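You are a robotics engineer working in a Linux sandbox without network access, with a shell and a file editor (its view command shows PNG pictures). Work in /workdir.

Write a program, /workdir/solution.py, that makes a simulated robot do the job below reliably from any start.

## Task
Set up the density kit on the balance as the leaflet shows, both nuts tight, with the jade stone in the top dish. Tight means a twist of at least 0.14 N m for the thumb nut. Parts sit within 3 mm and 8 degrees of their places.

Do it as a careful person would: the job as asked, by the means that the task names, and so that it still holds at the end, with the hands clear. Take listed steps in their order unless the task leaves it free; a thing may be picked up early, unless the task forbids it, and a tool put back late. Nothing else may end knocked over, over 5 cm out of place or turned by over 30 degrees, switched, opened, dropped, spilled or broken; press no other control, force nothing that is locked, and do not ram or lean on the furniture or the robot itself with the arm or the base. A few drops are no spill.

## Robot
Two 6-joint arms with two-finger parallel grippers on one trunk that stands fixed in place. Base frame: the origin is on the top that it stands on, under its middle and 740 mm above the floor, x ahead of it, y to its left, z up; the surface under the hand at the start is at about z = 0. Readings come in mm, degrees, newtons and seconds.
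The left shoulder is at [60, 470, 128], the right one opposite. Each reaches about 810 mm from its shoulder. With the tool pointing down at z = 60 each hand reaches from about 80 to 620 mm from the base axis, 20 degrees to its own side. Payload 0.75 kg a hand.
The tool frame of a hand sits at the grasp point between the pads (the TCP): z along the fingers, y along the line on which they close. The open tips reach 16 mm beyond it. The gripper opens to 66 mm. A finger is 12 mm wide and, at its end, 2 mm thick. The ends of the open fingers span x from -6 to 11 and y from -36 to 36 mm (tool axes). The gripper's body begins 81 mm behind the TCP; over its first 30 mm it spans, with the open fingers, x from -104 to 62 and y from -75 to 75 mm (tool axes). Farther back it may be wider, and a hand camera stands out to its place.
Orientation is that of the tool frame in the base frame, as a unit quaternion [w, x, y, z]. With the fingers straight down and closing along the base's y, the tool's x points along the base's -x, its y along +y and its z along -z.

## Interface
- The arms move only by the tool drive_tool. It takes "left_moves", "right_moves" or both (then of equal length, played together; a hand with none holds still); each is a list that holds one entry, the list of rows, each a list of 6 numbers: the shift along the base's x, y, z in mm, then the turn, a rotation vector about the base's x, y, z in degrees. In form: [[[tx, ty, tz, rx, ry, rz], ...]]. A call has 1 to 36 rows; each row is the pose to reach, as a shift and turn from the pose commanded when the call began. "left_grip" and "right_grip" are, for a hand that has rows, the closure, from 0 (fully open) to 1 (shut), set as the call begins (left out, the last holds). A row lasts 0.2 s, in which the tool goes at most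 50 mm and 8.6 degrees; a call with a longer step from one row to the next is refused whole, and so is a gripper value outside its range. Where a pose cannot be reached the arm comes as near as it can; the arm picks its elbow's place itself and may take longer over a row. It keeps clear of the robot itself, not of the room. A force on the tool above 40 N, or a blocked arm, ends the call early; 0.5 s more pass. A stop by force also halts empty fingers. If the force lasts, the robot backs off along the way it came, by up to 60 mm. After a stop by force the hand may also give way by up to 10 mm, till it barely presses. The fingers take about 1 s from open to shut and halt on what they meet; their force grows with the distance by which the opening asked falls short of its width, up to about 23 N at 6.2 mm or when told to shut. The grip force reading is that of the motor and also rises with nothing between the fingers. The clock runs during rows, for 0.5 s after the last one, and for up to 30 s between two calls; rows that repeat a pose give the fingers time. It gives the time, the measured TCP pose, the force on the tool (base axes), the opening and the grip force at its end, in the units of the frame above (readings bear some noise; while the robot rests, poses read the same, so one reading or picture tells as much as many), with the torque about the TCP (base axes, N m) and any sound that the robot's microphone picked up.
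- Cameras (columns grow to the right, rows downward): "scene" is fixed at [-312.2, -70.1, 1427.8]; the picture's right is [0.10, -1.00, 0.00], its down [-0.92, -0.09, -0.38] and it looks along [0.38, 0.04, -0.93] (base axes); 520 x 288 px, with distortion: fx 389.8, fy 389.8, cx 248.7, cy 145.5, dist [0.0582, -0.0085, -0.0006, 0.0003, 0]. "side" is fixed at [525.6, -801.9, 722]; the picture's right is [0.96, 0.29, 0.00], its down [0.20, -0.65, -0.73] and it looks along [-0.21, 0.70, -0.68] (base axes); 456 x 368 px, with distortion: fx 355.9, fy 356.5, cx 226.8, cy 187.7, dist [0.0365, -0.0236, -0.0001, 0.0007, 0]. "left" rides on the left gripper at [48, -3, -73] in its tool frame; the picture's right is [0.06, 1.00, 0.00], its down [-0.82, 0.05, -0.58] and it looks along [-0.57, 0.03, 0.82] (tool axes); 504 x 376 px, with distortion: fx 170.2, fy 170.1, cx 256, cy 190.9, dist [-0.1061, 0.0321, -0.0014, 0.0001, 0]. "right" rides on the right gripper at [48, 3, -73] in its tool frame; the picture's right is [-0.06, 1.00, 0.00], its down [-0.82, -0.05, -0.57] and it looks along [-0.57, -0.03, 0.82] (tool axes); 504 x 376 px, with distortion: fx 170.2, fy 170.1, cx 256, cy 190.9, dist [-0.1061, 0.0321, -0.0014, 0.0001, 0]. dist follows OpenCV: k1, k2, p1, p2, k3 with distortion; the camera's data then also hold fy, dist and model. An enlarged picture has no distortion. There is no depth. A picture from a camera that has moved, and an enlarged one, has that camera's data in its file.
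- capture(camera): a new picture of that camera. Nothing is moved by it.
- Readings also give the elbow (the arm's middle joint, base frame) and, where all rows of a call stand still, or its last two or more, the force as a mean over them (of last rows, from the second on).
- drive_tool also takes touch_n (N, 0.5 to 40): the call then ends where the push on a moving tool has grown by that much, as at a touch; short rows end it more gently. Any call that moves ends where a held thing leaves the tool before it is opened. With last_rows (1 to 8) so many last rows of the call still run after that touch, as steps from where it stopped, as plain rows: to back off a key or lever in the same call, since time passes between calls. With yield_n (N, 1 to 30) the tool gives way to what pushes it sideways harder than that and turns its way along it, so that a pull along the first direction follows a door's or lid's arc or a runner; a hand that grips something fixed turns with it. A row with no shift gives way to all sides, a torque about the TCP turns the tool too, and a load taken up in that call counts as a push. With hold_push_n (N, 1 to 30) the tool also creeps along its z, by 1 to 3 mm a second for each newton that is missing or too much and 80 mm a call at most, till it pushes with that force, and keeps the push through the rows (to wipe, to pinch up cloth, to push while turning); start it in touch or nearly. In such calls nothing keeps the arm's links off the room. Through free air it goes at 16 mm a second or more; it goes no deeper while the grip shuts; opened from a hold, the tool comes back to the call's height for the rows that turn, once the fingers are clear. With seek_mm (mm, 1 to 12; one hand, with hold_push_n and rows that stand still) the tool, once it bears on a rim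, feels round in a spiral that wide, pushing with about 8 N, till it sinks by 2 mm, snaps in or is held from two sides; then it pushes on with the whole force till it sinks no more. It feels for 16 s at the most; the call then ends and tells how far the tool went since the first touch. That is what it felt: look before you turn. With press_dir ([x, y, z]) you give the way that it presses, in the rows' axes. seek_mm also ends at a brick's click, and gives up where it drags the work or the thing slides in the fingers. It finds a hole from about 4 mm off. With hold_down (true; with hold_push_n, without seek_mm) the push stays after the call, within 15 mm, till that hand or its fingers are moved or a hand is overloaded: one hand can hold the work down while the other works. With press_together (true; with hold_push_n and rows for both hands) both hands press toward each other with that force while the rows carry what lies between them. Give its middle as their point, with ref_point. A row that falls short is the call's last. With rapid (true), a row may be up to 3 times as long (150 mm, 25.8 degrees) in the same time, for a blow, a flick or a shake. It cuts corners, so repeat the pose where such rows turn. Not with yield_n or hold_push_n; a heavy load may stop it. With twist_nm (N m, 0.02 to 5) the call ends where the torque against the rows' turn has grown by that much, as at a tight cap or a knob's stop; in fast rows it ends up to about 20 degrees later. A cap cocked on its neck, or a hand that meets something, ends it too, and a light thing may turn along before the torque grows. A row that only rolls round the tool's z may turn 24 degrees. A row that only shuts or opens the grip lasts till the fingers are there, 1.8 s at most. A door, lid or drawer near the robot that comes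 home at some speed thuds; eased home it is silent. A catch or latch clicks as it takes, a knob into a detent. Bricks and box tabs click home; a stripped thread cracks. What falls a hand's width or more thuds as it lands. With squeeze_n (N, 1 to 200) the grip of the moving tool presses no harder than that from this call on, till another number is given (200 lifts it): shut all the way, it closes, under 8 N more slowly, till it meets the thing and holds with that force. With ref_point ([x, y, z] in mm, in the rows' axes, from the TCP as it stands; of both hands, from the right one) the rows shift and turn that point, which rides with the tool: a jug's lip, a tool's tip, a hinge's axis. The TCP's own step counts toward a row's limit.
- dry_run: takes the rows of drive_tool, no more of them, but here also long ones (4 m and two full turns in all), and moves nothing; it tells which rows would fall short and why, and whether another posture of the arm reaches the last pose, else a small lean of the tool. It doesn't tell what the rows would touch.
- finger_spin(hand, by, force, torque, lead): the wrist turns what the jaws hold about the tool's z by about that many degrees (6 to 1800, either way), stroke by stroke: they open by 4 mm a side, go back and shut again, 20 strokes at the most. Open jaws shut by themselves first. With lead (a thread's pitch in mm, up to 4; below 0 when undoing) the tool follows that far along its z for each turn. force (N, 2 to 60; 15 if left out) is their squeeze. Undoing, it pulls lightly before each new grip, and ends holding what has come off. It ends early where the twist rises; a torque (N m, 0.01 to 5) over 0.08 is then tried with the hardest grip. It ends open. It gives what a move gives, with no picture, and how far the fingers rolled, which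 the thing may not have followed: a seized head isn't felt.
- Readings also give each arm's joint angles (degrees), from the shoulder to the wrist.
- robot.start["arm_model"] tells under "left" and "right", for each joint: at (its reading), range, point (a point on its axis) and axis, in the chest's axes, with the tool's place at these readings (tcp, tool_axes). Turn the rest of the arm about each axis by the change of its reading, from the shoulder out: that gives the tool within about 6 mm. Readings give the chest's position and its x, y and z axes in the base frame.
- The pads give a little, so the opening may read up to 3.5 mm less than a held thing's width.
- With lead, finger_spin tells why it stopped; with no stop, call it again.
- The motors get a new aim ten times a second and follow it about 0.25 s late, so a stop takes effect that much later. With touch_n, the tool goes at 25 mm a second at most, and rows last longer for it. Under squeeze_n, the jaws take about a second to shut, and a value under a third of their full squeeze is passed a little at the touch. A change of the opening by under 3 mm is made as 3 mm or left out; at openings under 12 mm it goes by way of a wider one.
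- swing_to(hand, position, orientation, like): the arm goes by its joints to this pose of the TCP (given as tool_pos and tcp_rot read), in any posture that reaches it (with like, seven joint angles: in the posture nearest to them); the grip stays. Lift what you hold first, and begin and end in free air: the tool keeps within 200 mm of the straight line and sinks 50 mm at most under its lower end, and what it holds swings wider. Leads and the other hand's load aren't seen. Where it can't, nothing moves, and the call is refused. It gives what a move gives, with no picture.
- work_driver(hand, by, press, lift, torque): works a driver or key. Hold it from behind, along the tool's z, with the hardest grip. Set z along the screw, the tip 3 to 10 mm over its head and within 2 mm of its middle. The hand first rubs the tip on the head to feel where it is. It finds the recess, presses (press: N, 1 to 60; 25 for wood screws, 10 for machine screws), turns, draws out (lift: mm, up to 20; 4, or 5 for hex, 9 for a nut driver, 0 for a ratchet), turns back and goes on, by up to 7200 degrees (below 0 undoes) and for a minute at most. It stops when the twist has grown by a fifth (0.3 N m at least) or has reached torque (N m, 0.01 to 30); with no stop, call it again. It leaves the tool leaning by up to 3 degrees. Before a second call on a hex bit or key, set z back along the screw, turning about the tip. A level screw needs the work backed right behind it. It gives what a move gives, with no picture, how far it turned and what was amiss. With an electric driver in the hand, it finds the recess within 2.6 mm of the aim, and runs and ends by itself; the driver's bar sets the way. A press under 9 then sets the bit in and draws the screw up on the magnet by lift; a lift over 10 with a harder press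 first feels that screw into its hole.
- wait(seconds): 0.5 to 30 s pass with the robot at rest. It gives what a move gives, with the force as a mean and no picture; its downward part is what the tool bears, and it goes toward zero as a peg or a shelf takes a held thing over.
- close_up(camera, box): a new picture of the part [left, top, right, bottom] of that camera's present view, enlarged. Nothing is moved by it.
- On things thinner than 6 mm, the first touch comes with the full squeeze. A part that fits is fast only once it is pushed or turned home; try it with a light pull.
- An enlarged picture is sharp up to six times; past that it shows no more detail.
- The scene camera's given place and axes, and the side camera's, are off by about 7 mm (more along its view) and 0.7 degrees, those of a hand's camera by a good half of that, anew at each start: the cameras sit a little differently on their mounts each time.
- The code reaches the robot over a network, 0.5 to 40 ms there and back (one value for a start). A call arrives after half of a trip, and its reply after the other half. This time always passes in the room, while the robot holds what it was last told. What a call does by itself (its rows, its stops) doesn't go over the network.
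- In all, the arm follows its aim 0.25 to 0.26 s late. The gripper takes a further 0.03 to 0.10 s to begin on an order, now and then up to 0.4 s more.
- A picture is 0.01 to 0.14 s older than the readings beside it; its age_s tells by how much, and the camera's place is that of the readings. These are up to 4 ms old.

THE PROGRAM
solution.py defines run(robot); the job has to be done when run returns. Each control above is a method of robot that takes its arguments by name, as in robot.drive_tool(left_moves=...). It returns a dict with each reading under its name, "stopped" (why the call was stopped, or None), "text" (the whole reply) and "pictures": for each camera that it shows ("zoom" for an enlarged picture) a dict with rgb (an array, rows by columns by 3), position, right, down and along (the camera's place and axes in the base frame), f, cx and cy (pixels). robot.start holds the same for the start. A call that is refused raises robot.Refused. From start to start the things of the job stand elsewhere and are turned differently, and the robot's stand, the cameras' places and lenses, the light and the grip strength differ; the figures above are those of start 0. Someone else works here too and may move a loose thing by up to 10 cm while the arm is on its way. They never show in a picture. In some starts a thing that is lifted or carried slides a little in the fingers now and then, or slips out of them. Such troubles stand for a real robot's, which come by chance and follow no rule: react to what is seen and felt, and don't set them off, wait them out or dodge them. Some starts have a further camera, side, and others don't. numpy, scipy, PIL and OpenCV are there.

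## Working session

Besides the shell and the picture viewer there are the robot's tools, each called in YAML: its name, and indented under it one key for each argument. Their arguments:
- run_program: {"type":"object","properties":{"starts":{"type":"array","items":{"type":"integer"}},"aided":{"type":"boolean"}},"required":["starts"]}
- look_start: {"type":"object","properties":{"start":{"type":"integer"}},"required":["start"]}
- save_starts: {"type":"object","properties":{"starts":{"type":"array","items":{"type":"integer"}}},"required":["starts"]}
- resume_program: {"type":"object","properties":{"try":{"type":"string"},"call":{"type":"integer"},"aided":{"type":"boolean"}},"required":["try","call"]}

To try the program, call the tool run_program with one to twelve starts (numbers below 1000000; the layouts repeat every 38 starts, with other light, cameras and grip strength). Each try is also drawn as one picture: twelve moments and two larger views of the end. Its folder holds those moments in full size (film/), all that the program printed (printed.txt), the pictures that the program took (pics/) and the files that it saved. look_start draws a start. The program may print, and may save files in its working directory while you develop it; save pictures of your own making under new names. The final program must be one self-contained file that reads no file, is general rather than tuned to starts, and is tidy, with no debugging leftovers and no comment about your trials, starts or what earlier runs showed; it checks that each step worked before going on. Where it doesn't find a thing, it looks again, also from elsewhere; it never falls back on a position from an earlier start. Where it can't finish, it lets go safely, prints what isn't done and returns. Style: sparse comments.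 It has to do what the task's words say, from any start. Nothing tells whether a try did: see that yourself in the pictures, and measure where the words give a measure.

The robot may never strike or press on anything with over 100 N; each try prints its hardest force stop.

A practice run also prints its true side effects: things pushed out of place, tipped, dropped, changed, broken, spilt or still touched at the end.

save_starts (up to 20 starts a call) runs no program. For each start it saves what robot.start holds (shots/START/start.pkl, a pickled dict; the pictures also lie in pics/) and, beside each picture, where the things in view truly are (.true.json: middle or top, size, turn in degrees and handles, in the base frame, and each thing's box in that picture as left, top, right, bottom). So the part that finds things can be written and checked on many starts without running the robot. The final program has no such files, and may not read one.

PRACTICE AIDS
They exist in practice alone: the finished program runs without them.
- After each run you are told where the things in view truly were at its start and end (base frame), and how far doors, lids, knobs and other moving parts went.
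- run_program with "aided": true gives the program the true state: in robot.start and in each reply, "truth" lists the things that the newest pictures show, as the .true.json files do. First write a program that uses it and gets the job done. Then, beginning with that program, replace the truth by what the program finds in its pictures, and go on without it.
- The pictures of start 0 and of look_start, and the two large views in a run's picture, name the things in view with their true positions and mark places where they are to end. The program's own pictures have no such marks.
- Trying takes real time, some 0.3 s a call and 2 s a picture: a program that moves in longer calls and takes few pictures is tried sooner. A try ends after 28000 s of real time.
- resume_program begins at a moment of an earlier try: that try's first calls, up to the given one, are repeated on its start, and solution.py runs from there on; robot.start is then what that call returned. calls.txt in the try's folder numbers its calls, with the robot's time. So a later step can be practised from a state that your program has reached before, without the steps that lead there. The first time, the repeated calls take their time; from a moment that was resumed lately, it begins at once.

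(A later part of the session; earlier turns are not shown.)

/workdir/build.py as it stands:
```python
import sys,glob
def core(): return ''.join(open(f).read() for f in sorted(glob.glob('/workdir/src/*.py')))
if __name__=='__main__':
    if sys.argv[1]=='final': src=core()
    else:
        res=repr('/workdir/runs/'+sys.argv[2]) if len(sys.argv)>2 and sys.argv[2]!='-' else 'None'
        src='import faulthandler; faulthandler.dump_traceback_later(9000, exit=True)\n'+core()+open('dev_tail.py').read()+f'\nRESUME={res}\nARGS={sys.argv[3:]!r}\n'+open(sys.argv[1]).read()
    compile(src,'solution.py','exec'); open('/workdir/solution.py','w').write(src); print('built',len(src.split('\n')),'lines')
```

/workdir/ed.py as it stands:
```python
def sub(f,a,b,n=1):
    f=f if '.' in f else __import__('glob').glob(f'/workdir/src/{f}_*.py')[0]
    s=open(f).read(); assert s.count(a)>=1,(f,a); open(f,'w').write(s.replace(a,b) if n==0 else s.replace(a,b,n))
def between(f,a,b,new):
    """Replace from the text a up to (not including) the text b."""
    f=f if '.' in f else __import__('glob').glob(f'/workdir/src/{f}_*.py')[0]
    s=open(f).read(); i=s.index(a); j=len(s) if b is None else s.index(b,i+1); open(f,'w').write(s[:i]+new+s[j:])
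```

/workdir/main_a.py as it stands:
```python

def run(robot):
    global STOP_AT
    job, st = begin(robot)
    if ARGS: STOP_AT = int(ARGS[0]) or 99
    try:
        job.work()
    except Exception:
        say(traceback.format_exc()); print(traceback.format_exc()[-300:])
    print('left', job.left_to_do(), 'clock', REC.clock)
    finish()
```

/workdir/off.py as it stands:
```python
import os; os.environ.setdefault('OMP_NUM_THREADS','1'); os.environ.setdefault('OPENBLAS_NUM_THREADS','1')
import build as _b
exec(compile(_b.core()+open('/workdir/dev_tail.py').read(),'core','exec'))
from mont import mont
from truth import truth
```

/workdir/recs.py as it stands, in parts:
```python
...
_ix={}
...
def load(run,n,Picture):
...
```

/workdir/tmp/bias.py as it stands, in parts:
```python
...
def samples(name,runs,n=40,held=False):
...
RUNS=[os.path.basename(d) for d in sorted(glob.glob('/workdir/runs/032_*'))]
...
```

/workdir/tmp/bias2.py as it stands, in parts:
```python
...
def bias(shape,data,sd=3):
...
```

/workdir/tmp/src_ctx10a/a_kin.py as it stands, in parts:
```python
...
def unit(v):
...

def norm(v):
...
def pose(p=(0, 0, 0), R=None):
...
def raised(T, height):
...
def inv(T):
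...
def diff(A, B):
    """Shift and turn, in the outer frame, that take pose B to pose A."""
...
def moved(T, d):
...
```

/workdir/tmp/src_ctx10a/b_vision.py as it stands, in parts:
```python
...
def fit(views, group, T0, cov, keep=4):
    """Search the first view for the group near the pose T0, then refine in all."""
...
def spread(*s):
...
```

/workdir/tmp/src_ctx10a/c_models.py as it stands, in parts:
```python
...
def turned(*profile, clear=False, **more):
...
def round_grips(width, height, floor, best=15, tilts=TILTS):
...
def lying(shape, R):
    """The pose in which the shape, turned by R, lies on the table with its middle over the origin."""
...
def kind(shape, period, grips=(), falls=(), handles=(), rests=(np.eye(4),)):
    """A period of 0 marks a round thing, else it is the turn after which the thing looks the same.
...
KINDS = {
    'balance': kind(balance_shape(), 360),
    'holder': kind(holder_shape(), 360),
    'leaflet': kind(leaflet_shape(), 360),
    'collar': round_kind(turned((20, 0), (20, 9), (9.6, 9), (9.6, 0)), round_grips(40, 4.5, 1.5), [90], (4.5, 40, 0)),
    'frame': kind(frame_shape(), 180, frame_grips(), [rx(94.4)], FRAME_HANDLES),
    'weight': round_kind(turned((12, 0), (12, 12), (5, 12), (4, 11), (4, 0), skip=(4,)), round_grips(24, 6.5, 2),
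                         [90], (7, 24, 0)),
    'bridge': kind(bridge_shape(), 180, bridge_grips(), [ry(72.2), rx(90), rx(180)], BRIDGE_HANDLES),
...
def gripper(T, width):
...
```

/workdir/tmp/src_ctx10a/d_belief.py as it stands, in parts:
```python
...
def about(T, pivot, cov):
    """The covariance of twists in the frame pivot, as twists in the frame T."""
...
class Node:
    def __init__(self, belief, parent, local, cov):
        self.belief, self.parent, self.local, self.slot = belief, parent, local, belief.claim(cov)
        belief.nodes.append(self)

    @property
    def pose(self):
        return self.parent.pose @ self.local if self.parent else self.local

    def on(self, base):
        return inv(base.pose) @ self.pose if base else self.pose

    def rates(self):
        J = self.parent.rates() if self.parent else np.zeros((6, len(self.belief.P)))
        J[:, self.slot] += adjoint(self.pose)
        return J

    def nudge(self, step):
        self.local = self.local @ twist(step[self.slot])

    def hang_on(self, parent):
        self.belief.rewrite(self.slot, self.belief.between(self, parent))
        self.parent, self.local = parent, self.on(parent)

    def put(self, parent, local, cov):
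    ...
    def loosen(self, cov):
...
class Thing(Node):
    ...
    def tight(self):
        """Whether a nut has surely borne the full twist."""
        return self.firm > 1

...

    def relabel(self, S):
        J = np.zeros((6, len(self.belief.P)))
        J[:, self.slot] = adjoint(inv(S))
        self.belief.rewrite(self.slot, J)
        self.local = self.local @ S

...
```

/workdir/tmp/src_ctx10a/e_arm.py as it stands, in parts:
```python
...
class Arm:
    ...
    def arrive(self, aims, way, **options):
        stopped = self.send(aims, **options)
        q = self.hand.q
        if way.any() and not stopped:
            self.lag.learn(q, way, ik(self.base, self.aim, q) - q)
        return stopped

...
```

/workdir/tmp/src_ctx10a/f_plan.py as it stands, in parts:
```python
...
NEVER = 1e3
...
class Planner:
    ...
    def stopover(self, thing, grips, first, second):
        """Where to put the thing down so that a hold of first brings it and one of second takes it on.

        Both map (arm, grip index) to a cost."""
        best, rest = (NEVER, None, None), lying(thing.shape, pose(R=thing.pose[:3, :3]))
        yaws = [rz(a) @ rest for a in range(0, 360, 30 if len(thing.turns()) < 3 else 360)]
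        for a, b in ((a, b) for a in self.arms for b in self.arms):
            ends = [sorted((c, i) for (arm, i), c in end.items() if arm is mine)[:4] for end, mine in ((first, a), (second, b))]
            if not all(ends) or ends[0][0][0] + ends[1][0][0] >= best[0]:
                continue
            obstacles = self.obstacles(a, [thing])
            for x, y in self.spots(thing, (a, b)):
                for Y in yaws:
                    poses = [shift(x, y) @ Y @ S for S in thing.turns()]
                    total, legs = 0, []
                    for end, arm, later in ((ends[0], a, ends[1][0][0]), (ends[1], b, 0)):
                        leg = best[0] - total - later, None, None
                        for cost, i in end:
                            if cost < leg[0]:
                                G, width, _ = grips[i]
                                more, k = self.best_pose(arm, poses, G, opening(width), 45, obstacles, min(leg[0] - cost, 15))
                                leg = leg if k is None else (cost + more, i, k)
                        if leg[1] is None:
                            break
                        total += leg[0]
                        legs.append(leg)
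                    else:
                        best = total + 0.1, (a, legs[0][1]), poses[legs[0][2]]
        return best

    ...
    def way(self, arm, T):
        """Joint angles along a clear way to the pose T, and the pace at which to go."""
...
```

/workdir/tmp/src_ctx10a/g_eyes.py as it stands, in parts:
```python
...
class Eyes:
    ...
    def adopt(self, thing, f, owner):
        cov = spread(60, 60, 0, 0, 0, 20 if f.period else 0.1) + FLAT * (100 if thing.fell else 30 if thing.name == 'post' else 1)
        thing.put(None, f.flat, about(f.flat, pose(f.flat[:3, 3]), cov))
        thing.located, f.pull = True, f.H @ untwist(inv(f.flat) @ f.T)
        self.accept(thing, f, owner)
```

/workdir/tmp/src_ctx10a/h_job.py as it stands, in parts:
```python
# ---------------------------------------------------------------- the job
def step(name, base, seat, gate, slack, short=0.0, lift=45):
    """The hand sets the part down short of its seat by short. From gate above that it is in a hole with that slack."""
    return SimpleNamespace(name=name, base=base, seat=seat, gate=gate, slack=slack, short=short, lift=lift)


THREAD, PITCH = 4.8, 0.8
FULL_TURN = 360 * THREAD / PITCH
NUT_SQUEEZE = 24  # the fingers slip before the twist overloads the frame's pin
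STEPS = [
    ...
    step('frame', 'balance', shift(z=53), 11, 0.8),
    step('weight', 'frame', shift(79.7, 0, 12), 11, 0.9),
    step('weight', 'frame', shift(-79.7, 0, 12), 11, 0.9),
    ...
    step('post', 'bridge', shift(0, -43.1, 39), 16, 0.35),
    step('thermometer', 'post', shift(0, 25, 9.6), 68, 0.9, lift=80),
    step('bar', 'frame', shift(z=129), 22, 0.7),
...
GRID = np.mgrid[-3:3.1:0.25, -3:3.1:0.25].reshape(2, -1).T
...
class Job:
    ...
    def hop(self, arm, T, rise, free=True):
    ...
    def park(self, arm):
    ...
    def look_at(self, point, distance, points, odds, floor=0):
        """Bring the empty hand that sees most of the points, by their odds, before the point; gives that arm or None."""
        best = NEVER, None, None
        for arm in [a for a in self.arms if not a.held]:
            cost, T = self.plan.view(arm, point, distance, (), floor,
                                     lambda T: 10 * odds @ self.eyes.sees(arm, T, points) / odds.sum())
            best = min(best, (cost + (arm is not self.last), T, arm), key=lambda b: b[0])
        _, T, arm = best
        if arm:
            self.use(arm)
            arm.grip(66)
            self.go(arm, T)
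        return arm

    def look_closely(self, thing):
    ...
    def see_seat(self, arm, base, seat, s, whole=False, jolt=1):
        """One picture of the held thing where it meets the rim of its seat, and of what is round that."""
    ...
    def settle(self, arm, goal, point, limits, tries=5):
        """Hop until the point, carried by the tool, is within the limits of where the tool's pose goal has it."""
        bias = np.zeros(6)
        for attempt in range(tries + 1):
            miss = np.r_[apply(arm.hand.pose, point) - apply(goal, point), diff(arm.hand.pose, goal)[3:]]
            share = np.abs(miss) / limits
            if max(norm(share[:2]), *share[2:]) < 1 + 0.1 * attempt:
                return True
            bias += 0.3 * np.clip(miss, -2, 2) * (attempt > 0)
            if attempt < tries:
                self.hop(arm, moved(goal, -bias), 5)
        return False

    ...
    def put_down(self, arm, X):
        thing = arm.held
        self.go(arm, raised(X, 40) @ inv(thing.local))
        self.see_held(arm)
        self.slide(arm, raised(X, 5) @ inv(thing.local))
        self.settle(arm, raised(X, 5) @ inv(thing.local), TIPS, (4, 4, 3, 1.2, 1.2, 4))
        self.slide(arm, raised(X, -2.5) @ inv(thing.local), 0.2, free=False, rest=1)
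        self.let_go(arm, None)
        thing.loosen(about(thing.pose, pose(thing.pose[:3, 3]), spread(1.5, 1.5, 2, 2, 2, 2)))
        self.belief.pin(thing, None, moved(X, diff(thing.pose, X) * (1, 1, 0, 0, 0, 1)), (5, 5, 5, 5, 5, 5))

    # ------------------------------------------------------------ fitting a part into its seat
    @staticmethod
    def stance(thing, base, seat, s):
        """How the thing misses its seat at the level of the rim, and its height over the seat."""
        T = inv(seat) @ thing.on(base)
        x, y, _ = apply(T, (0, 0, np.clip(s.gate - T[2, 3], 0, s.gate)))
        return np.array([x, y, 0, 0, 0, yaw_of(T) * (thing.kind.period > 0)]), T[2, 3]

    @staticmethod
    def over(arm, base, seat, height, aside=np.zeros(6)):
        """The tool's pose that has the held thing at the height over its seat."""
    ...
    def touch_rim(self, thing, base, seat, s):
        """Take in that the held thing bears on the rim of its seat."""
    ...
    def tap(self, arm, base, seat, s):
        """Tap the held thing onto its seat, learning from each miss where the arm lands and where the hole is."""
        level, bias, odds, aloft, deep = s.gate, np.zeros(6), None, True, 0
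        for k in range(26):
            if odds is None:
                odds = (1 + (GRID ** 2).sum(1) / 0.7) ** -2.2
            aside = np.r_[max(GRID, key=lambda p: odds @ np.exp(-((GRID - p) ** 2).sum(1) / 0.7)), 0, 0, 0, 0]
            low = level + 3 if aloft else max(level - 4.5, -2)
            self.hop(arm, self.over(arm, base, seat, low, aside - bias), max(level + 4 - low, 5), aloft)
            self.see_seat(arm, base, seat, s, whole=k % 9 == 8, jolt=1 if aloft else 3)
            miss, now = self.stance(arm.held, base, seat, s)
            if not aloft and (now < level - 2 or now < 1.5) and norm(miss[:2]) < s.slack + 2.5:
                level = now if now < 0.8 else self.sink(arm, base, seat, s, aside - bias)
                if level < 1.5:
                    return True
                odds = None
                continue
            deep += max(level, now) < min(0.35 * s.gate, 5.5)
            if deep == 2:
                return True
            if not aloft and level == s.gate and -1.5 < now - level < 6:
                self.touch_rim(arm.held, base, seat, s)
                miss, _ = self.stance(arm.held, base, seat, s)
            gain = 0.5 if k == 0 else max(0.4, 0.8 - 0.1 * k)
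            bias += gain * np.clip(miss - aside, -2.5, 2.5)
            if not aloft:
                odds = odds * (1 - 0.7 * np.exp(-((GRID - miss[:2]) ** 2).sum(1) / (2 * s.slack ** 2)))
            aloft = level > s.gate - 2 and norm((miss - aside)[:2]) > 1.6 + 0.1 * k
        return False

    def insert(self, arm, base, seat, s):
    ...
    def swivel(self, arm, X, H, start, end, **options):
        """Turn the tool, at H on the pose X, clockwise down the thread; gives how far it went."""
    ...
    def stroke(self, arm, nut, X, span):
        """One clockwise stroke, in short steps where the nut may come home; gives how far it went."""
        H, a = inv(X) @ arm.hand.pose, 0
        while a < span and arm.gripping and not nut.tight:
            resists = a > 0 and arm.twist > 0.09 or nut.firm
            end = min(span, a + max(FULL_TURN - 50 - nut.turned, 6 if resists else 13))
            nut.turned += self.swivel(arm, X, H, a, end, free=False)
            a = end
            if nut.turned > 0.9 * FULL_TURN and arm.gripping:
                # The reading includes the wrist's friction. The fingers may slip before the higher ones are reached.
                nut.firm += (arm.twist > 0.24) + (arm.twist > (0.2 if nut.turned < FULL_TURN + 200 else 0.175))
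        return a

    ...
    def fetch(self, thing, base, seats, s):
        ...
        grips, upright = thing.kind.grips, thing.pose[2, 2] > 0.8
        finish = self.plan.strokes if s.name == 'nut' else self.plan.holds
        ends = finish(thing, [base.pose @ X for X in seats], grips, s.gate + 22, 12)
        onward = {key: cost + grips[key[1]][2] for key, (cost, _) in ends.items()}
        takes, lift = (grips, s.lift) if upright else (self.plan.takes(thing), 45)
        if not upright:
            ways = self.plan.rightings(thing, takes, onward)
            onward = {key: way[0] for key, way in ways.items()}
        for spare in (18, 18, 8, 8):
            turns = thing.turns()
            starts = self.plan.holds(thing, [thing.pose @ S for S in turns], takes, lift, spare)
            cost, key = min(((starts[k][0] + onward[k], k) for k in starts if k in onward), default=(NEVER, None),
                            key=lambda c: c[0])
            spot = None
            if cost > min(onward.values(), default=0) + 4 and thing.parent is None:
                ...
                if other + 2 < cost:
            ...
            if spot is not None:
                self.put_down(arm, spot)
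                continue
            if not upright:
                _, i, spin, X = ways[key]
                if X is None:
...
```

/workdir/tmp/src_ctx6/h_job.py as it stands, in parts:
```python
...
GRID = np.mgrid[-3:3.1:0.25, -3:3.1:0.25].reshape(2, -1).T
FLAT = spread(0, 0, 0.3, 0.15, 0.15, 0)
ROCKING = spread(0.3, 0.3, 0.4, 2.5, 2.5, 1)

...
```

```bash
cd /workdir && cat > tmp/bias3.py <<'EOF'
import sys; sys.path.insert(0,'/workdir/tmp')
from bias import *
new=turned((12,0),(12,11.55),(11.55,12),(5,12),(4,11),(4,0),skip=(5,),smooth=(1,))
old=KINDS['weight'].shape
out=[]
for run,n in samples('weight',RUNS,50,held=True):
    st=recs.load(run,n,Picture); r=[r for r in st['recs'] if r['name']=='weight' and r['held']][-1]; X=r['T']
    oth=[]
    for side,T,w in st['hands']: oth+=gripper(T,w)[side==st['side']:]
    res=[]
    for sh in (old,new):
        st['pic'].claimed[:]=0
        f=fit([(st['pic'],np.eye(4),oth)],[(sh,np.eye(4))],X,spread(1.5,1.5,1.5,.7,.7,.3))
        res.append(f)
    if all(res):
        F=[T for nm,T in st['things'] if nm=='frame'][0]
        up=F[:3,2]; los=unit(X[:3,3]); hor=unit(los-up*(los@up)); d=(res[1].T-res[0].T)[:3,3]
        out.append((d@hor,d@up,norm(X[:3,3]),res[0].score,res[1].score))
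out=np.array(out); print(len(out),np.median(out,0).round(2),out.std(0).round(2))
EOF
timeout 500 python3 tmp/bias3.py
```

```text
54 [  0.07   0.03 101.17   0.78   0.71] [0.11 0.04 5.48 0.05 0.05]
```

```bash
cd /workdir && cat > tmp/e11a.py <<'EOF'
import sys; sys.path.insert(0,'/workdir')
from ed import *
# 1
sub('h',"""        for spare in (18, 18, 8, 8):
            turns = thing.turns()
""","""        for spare in (18, 18, 8, 8):
            turns = thing.turns()
""")
sub('h',"""                self.put_down(arm, spot)
                continue
""","""                self.put_down(arm, spot)
                self.park(arm)
                continue
""")
# 2
sub('d','''    def relabel(self, S):''','''    def lay(self, T, reach, turn):
        """Believe it at rest on the table, within the reach (mm) and the turn (degrees) of the pose T."""
        level = spread(0, 0, 0.3, 0.15, 0.15, 0) * (100 if self.fell else 30 if self.name == 'post' else 1)
        self.put(None, T, about(T, pose(T[:3, 3]), spread(reach, reach, 0, 0, 0, turn) + level))

    def relabel(self, S):''')
sub('g',"""FLAT = spread(0, 0, 0.3, 0.15, 0.15, 0)
""","")
between('g',"        cov = spread(60, 60, 0, 0, 0, 20 if f.period","        thing.located, f.pull = True","""        thing.lay(f.flat, 60, 20 if f.period else 0.1)
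""")
between('h',"        thing.loosen(about(thing.pose, pose(thing.pose[:3, 3]), spread(1.5, 1.5, 2, 2, 2, 2)))","\n    # ------------------------------------------------------------ fitting","""        thing.lay(moved(X, diff(thing.pose, X) * (1, 1, 0, 0, 0, 1)), 3, 3)
""")
# 3
sub('e','''    @property
    def twist(self):''','''    @property
    def push(self):
        """The force (N) with which the tool bears down, the joints' friction included."""
        return self.reply[self.side + '_force'][2]

    @property
    def bears(self):
        return self.push > 12

    @property
    def twist(self):''')
sub('e',"if way.any() and not stopped:","if way.any() and not stopped and not self.bears:")
sub('h','''            if max(norm(share[:2]), *share[2:]) < 1 + 0.1 * attempt:
                return True
            bias += 0.3 * np.clip(miss, -2, 2) * (attempt > 0)
''','''            if arm.bears:
                goal, miss[2], bias[2] = raised(goal, max(miss[2] + 0.6, 0)), 0, 0
            elif max(norm(share[:2]), *share[2:]) < 1 + 0.1 * attempt:
                return True
            bias += 0.3 * np.clip(miss, -2, 2) * (attempt > 0)
''')
sub('h','''is within the limits of where the tool's pose goal has it."""''','''is within the limits of where the tool's pose goal has it.

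        The goal is raised where the tool comes to bear on something."""''')
# 4
between('h',"        level, bias, odds, aloft, deep = s.gate","            if not aloft and (now < level - 2","""        level, bias, odds, aloft, deep, idle, press = s.gate, np.zeros(6), None, True, 0, 0.0, 0.0
        for k in range(26):
            if odds is None:
                odds = (1 + ((GRID - (s.ahead, 0)) ** 2).sum(1) / 0.7) ** -2.2
            aside = np.r_[max(GRID, key=lambda p: odds @ np.exp(-((GRID - p) ** 2).sum(1) / 0.7)), 0, 0, 0, 0]
            low = level + 3 if aloft else max(level - 4.5, -2) - press
            self.hop(arm, self.over(arm, base, seat, low, aside - bias), max(level + 4 - low, 5) + press / 2, aloft)
            self.see_seat(arm, base, seat, s, whole=k % 9 == 8, jolt=1 if aloft else 3)
            miss, now = self.stance(arm.held, base, seat, s)
""")
between('h',"            if not aloft and level == s.gate and -1.5 < now - level < 6:","            aloft = level > s.gate - 2","""            if aloft:
                idle, press = max(idle, arm.push), 0.6 * np.clip(now - low, 0, 6)
            else:
                touches, high = arm.push > idle + 2.5, max(now - level, 0)
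                press = np.clip(press + 0.35 * (idle + 4 - arm.push) + 0.6 * high * (not touches), 0, 12)
                if level == s.gate and -1.5 < now - level < (6 if touches else 1.5):
                    self.touch_rim(arm.held, base, seat, s)
                    miss, _ = self.stance(arm.held, base, seat, s)
                trust = 0.7 if touches else 0.45 * (high < 1.5)
                odds = odds * (1 - trust * np.exp(-((GRID - miss[:2]) ** 2).sum(1) / (2 * s.slack ** 2)))
            bias += (0.5 if k == 0 else max(0.4, 0.8 - 0.1 * k)) * np.clip(miss - aside, -2.5, 2.5)
""")
# 5
between('h',"def step(name","\n\nTHREAD, PITCH",'''def step(name, base, seat, gate, slack, short=0.0, lift=45, ahead=0.0):
    """The hand sets the part down short of its seat by short. From gate above that it is in a hole with that slack,
    which is sought first at ahead beyond where the hand's camera sees it."""
    return SimpleNamespace(name=name, base=base, seat=seat, gate=gate, slack=slack, short=short, lift=lift, ahead=ahead)
''')
sub('h',"0, 12), 11, 0.9),","0, 12), 11, 0.9, ahead=0.8),",0)
sub('h',"68, 0.9, lift=80),","68, 0.9, lift=80, ahead=0.6),")
sub('c',"""turned((12, 0), (12, 12), (5, 12), (4, 11), (4, 0), skip=(4,)), round_grips(24, 6.5, 2),
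                         [90], (7, 24, 0)),""","""turned((12, 0), (12, 11.55), (11.55, 12), (5, 12), (4, 11), (4, 0), skip=(5,), smooth=(1,)),
                         round_grips(24, 6.5, 2), [90], (7, 24, 0)),""")
# 6
sub('d',"return self.firm > 1","return self.firm > 2")
between('h',"        H, a = inv(X) @ arm.hand.pose, 0","        return a\n","""        H, a, least = inv(X) @ arm.hand.pose, 0, arm.width - 1.7
        while a < span and arm.gripping and arm.width > least and not nut.tight:
            resists = a > 0 and arm.twist > 0.09 or nut.firm
            end = min(span, a + max(FULL_TURN - 50 - nut.turned, 6 if resists else 13))
            nut.turned += self.swivel(arm, X, H, a, end, free=False)
            a = end
            if nut.turned > 0.9 * FULL_TURN and arm.gripping:
                # The reading includes the wrist's friction. The fingers may slip before the higher ones are reached.
                first = 0.2 if nut.turned < FULL_TURN + 200 and not nut.firm else 0.17
                nut.firm += sum(arm.twist > limit for limit in (first, 0.24, 0.275))
""")
EOF
python3 tmp/e11a.py && sed -i 's/+ FLAT \* (30 if name == .post. else 1))/+ spread(0, 0, .3, .15, .15, 0))/' dev_tail.py && grep -n FLAT *.py src/*.py tmp/*.py | grep -v "^solution\|e11a" | head; sed -n '/def tap/,/def insert/p' src/h_job.py; grep "swivel>" runs/032_start17/log.txt | tail -32 | cut -c12-100
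```

```text
tmp/e2.py:85:sub('g',"""        cov = spread(60, 60, 0, 0, 0, 20 if thing.kind.period else 0.1) + FLAT * (30 if thing.name == 'post' else 1)
tmp/e2.py:86:""","""        cov = spread(60, 60, 0, 0, 0, 20 if f.period else 0.1) + FLAT * (100 if thing.fell else 30 if thing.name == 'post' else 1)
    def tap(self, arm, base, seat, s):
        """Tap the held thing onto its seat, learning from each miss where the arm lands and where the hole is."""
        level, bias, odds, aloft, deep, idle, press = s.gate, np.zeros(6), None, True, 0, 0.0, 0.0
        for k in range(26):
            if odds is None:
                odds = (1 + ((GRID - (s.ahead, 0)) ** 2).sum(1) / 0.7) ** -2.2
            aside = np.r_[max(GRID, key=lambda p: odds @ np.exp(-((GRID - p) ** 2).sum(1) / 0.7)), 0, 0, 0, 0]
            low = level + 3 if aloft else max(level - 4.5, -2) - press
            self.hop(arm, self.over(arm, base, seat, low, aside - bias), max(level + 4 - low, 5) + press / 2, aloft)
            self.see_seat(arm, base, seat, s, whole=k % 9 == 8, jolt=1 if aloft else 3)
            miss, now = self.stance(arm.held, base, seat, s)
            if not aloft and (now < level - 2 or now < 1.5) and norm(miss[:2]) < s.slack + 2.5:
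                level = now if now < 0.8 else self.sink(arm, base, seat, s, aside - bias)
                if level < 1.5:
                    return True
                odds = None
                continue
            deep += max(level, now) < min(0.35 * s.gate, 5.5)
            if deep == 2:
                return True
            if aloft:
                idle, press = max(idle, arm.push), 0.6 * np.clip(now - low, 0, 6)
            else:
                touches, high = arm.push > idle + 2.5, max(now - level, 0)
                press = np.clip(press + 0.35 * (idle + 4 - arm.push) + 0.6 * high * (not touches), 0, 12)
                if level == s.gate and -1.5 < now - level < (6 if touches else 1.5):
                    self.touch_rim(arm.held, base, seat, s)
                    miss, _ = self.stance(arm.held, base, seat, s)
                trust = 0.7 if touches else 0.45 * (high < 1.5)
                odds = odds * (1 - trust * np.exp(-((GRID - miss[:2]) ** 2).sum(1) / (2 * s.slack ** 2)))
            bias += (0.5 if k == 0 else max(0.4, 0.8 - 0.1 * k)) * np.clip(miss - aside, -2.5, 2.5)
            aloft = level > s.gate - 2 and norm((miss - aside)[:2]) > 1.6 + 0.1 * k
        return False

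    def insert(self, arm, base, seat, s):
swivel> 0..290 went 290 twist 0.03 w 21.0 F [6.3, 11.9, 3.3] grip 22.7
swivel> 290..0 went 70 twist 0.00 w 36.0 F [5.4, 12.6, 4.2] grip 0.1
swivel> 0..285 went 285 twist 0.03 w 20.5 F [4.9, 10.5, 0.8] grip 22.4
swivel> 285..0 went 75 twist -0.00 w 35.5 F [4.5, 5.5, 1.4] grip 0.1
swivel> 0..285 went 285 twist 0.06 w 21.0 F [5.8, 10.2, 1.1] grip 22.2
swivel> 285..0 went 75 twist -0.01 w 36.0 F [6.6, 11.8, 3.9] grip 0.1
swivel> 0..285 went 285 twist 0.07 w 20.5 F [4.8, 11.0, 1.1] grip 22.8
swivel> 285..0 went 75 twist -0.04 w 35.5 F [2.2, 6.6, 1.5] grip 0.1
swivel> 0..111 went 111 twist 0.05 w 21.0 F [-1.6, -3.3, 3.0] grip 22.5
swivel> 111..124 went 13 twist -0.00 w 21.0 F [5.5, 10.6, 2.0] grip 22.2
swivel> 124..137 went 13 twist 0.05 w 21.0 F [5.3, 11.7, 1.8] grip 22.5
swivel> 137..150 went 13 twist 0.07 w 21.0 F [6.0, 11.5, 2.8] grip 22.4
swivel> 150..163 went 13 twist 0.11 w 21.0 F [6.4, 11.7, 5.0] grip 22.4
swivel> 163..169 went 6 twist 0.19 w 21.0 F [6.2, 11.2, 5.4] grip 22.3
swivel> 169..175 went 6 twist 0.13 w 21.0 F [2.4, 4.6, -0.4] grip 21.8
swivel> 175..181 went 6 twist 0.09 w 20.8 F [6.1, 11.1, 5.6] grip 21.8
swivel> 181..194 went 13 twist 0.20 w 20.5 F [3.9, 7.9, 0.4] grip 20.9
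swivel> 194..200 went 6 twist 0.19 w 20.5 F [6.2, 10.9, 3.9] grip 20.6
swivel> 200..206 went 6 twist 0.20 w 20.8 F [1.3, 1.7, -0.3] grip 22.2
swivel> 206..212 went 7 twist 0.10 w 20.5 F [6.5, 9.7, 5.4] grip 20.8
swivel> 212..218 went 6 twist 0.13 w 20.2 F [4.3, 6.2, -0.8] grip 19.5
swivel> 218..224 went 6 twist 0.19 w 20.2 F [6.7, 9.3, 5.6] grip 20.9
swivel> 224..230 went 7 twist 0.07 w 18.8 F [5.2, 8.5, 3.5] grip 21.8
swivel> 230..236 went 5 twist 0.11 w 18.2 F [6.8, 9.6, 5.9] grip 19.8
swivel> 236..242 went 6 twist 0.15 w 18.0 F [0.3, -1.6, 0.4] grip 19.4
swivel> 242..248 went 7 twist -0.01 w 16.5 F [0.9, 0.5, 0.4] grip 22.0
swivel> 248..254 went 6 twist 0.10 w 15.0 F [4.5, 5.7, 5.3] grip 29.1
swivel> 254..260 went 6 twist -0.02 w 0.0 F [0.0, 0.1, 1.5] grip 11.1
swivel> 260..0 went 99 twist -0.01 w 36.0 F [6.5, 11.5, 4.7] grip 0.1
swivel> 0..6 went 5 twist 0.07 w 20.8 F [-4.5, -9.7, -1.2] grip 21.5
swivel> 6..12 went 6 twist 0.13 w 20.5 F [-5.3, -7.7, 0.5] grip 21.9
swivel> 12..18 went 5 twist 0.22 w 20.5 F [-2.3, -2.5, 0.9] grip 21.6
```

```bash
cd /workdir && cat > tmp/e11b.py <<'EOF'
import sys; sys.path.insert(0,'/workdir')
from ed import *
sub('h',"idle, press = max(idle, arm.push), 0.6 * np.clip(now - low, 0, 6)","idle, press = max(idle, arm.push), max(press, 0.6 * min(now - low, 6))")
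sub('d',"""        level = spread(0, 0, 0.3, 0.15, 0.15, 0) * (100 if self.fell else 30 if self.name == 'post' else 1)
        self.put(None, T, about(T, pose(T[:3, 3]), spread(reach, reach, 0, 0, 0, turn) + level))
""","""        z, lean = (3, 1.5) if self.fell else (0.6, 0.8) if self.name == 'post' else (0.3, 0.15)
        self.put(None, T, about(T, pose(T[:3, 3]), spread(reach, reach, z, lean, lean, turn)))
""")
sub('f',"""        best, rest = (NEVER, None, None), lying(thing.shape, pose(R=thing.pose[:3, :3]))
""","""        best = NEVER, None, None
        rest = max(thing.kind.rests + thing.kind.falls, key=lambda R: R[2, :3] @ thing.pose[2, :3])
""")
EOF
python3 tmp/e11b.py && grep -n "def spread" -A3 src/a_kin.py; cat t_plan.py | head -60; grep -c "put_down" runs/032_*/log.txt
```

```text
exec(open('off.py').read())
import glob
class Mock:
    """Perfect kinematic robot, no pictures."""
    Refused=KeyError
    def __init__(s,i): s.start=pickle.load(open(f'shots/{i}/start.pkl','rb'))
def all_truth(i):
    f=sorted(glob.glob(f'runs/*_start{i}/survey.pkl')); T=pickle.load(open(f[-1],'rb'))['truth'] if f else []
    for t in truth(i):
        if not any(u['name']==t['name'] and norm(np.subtract(u['centre'],t['centre']))<15 for u in T): T.append(t)
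    return T
def mock_job(i,post=0):
    job=Job(Mock(i)); set_truth(job,all_truth(i),post); job.rows=0; job.txt=''
    F=dict(pickle.load(open(f'tmp/found{i}.pkl','rb')))
    d=(job.the('balance').pose-F['balance'])[:3,3]
    for n in ('leaflet','post'):
        t=job.the(n)
        if n in F and (n=='post' or not t.found): t.put(None,pose(d)@F[n],np.eye(6)); t.located=True
    for arm in job.arms:
        def follow(path,pace=1,arm=arm,**k): arm.hand.read(path[-1]); job.rows+=len(path)
        def grip(w,arm=arm,**k): arm.width=w
        def meets(T,arm=arm): return norm((T[:3,3]-arm.base)[:2])<235 and T[2,3]<125 and min(gap(s,S,ROOM[3],np.eye(4),99) for s,S in gripper(T,10)[:1])<24
        arm.follow,arm.grip,arm.relax,arm.meets_itself=follow,grip,lambda:None,meets
    job.see=lambda *a,**k:True; job.see_held=job.see; job.see_seat=job.see; job.settle=job.see; job.confirm=job.see
    def close_on(arm,thing,G,width): arm.width=arm.held_width=width; thing.hang_on(arm.hand); arm.held=thing
    job.close_on=close_on
    def insert(arm,base,seat,s,*a):
        T=base.pose@seat@inv(arm.held.local)
        job.go(arm,raised(T,s.gate+22)); job.slide(arm,T); q=arm.q
        job.txt+='>%s%.0f(%.1f)'%(arm.side[0],angle(T[:3,2],-UP)*np.sign(-T[2,0]+1e-3),strain(arm,q))
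    job.insert=insert
    def screw(arm,base,seat,G):
        job.txt+='span%d'%job.plan.arc(arm,arm.held,base.pose@seat,G,36); arm.held.put(base,seat@shift(z=-THREAD),np.eye(6)); arm.held=None; arm.width=36; job.slide(arm,raised(arm.hand.pose,30))
    job.screw=screw; job.see_kit=lambda *a:(None,{}); job.eyes.match=lambda *a:True
    pd,ho=job.put_down,job.hand_over
    def put_down(arm,X): job.txt+='>PUT'; pd(arm,X)
    def hand_over(arm,*a): job.txt+='>HO'+arm.side[0]; ho(arm,*a)
    job.put_down,job.hand_over=put_down,hand_over
    return job
if __name__=='__main__':
  for i in map(int,sys.argv[1:]):
    job=mock_job(i); t0=time.time()
    for arm in job.arms: job.park(arm)
    for k,s in enumerate(STEPS):
        job.txt+=' '+s.name[:3]; t=time.time(); th=job.part_for(s)
        try:
            if not th.found: raise Trouble('nopose')
            job.mount(k)
        except Trouble as e:
            job.txt+='!!!'+str(e)+' %s'%th.pose[:2,3].round(0)
            for a in job.arms: a.held=None; a.hand.read(ik(a.base,shift(300,480*a.sign-20,300)@ry(175)))
            th.put(*job.seat_of(s),np.eye(6)); th.located=True; job.placed[k]=th
        if time.time()-t>15: job.txt+='[%.0fs]'%(time.time()-t)
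    print(i,'%.0fs'%(time.time()-t0),job.txt,flush=True)
runs/032_start13/log.txt:7
runs/032_start14/log.txt:1
runs/032_start15/log.txt:5
runs/032_start17/log.txt:1
runs/032_start19/log.txt:5
runs/032_start3/log.txt:3
runs/032_start4/log.txt:4
runs/032_start8/log.txt:5
runs/032_start9/log.txt:0
```

```bash
cd /workdir && cat > tmp/e11c.py <<'EOF'
import sys; sys.path.insert(0,'/workdir')
from ed import *
sub('h',"""                self.put_down(arm, spot)
                self.park(arm)
""","""                self.put_down(arm, spot)
""")
sub('h',"""        for spare in (18, 18, 8, 8):
            turns = thing.turns()
""","""        for spare in (18, 18, 8, 8):
            self.park(self.last)
            turns = thing.turns()
""")
EOF
python3 tmp/e11c.py && python3 build.py main_a.py - 0 && timeout 550 python3 t_plan.py 4 8 13 2>&1 | tail -5 | cut -c1-420
```

```text
built 2711 lines
  File "core", line 2110, in let_go
  File "/workdir/t_plan.py", line 21, in grip
    def grip(w,arm=arm,**k): arm.width=w
                             ^^^^^^^^^
AttributeError: 'int' object has no attribute 'width' and no __dict__ for setting new attributes
```

```bash
cd /workdir && sed -i 's/def grip(w,arm=arm,\*\*k): arm.width=w/def grip(w,sq=0,arm=arm,**k): arm.width=w or arm.width/' t_plan.py && timeout 560 python3 t_plan.py 4 8 13 2>&1 | tail -5 | cut -c1-420
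```

```text
4 30s  col>r-10(0.1) fra>l20(0.0) wei>l40(0.4) wei>l50(0.6) bri>l10(0.0) bea>PUT>r0(0.1) pos>PUT>HOl>r20(0.1) the>r20(0.0) bar>PUT>r20(0.1) nut>r0(0.4)span290 nut>r37(0.3)span135 han>r30(0.0) dis>r20(0.0) jad>l30(0.1)
8 32s  col>r10(0.0) fra>l40(0.1) wei>r40(0.5) wei>r50(0.7) bri>l30(0.0) bea>PUT>r0(0.0) pos>HOr>l50(0.3) the>r20(0.0) bar>PUT>r20(0.0) nut>r-10(0.2)span285 nut>r18(0.2)span145 han>r30(0.0) dis>r40(0.0) jad>l40(0.9)
13 29s  col>r10(0.0) fra>l30(0.2) wei>PUT>l40(0.4) wei>r40(0.5) bri>r10(0.0) bea>PUT>r0(0.0) pos>HOr>l40(0.4) the>r20(0.0) bar>l30(0.2) nut>r30(0.3)span135 nut>r6(0.2)span275 han>r30(0.0) dis>r20(0.0) jad>r40(0.0)
```

```bash
cd /workdir && cp -r src tmp/src_ctx11a
df -h /workdir | tail -1; du -sh runs
```

```text
/dev/vda        252G  5.7G   76G   7% /
4.2G	runs
```

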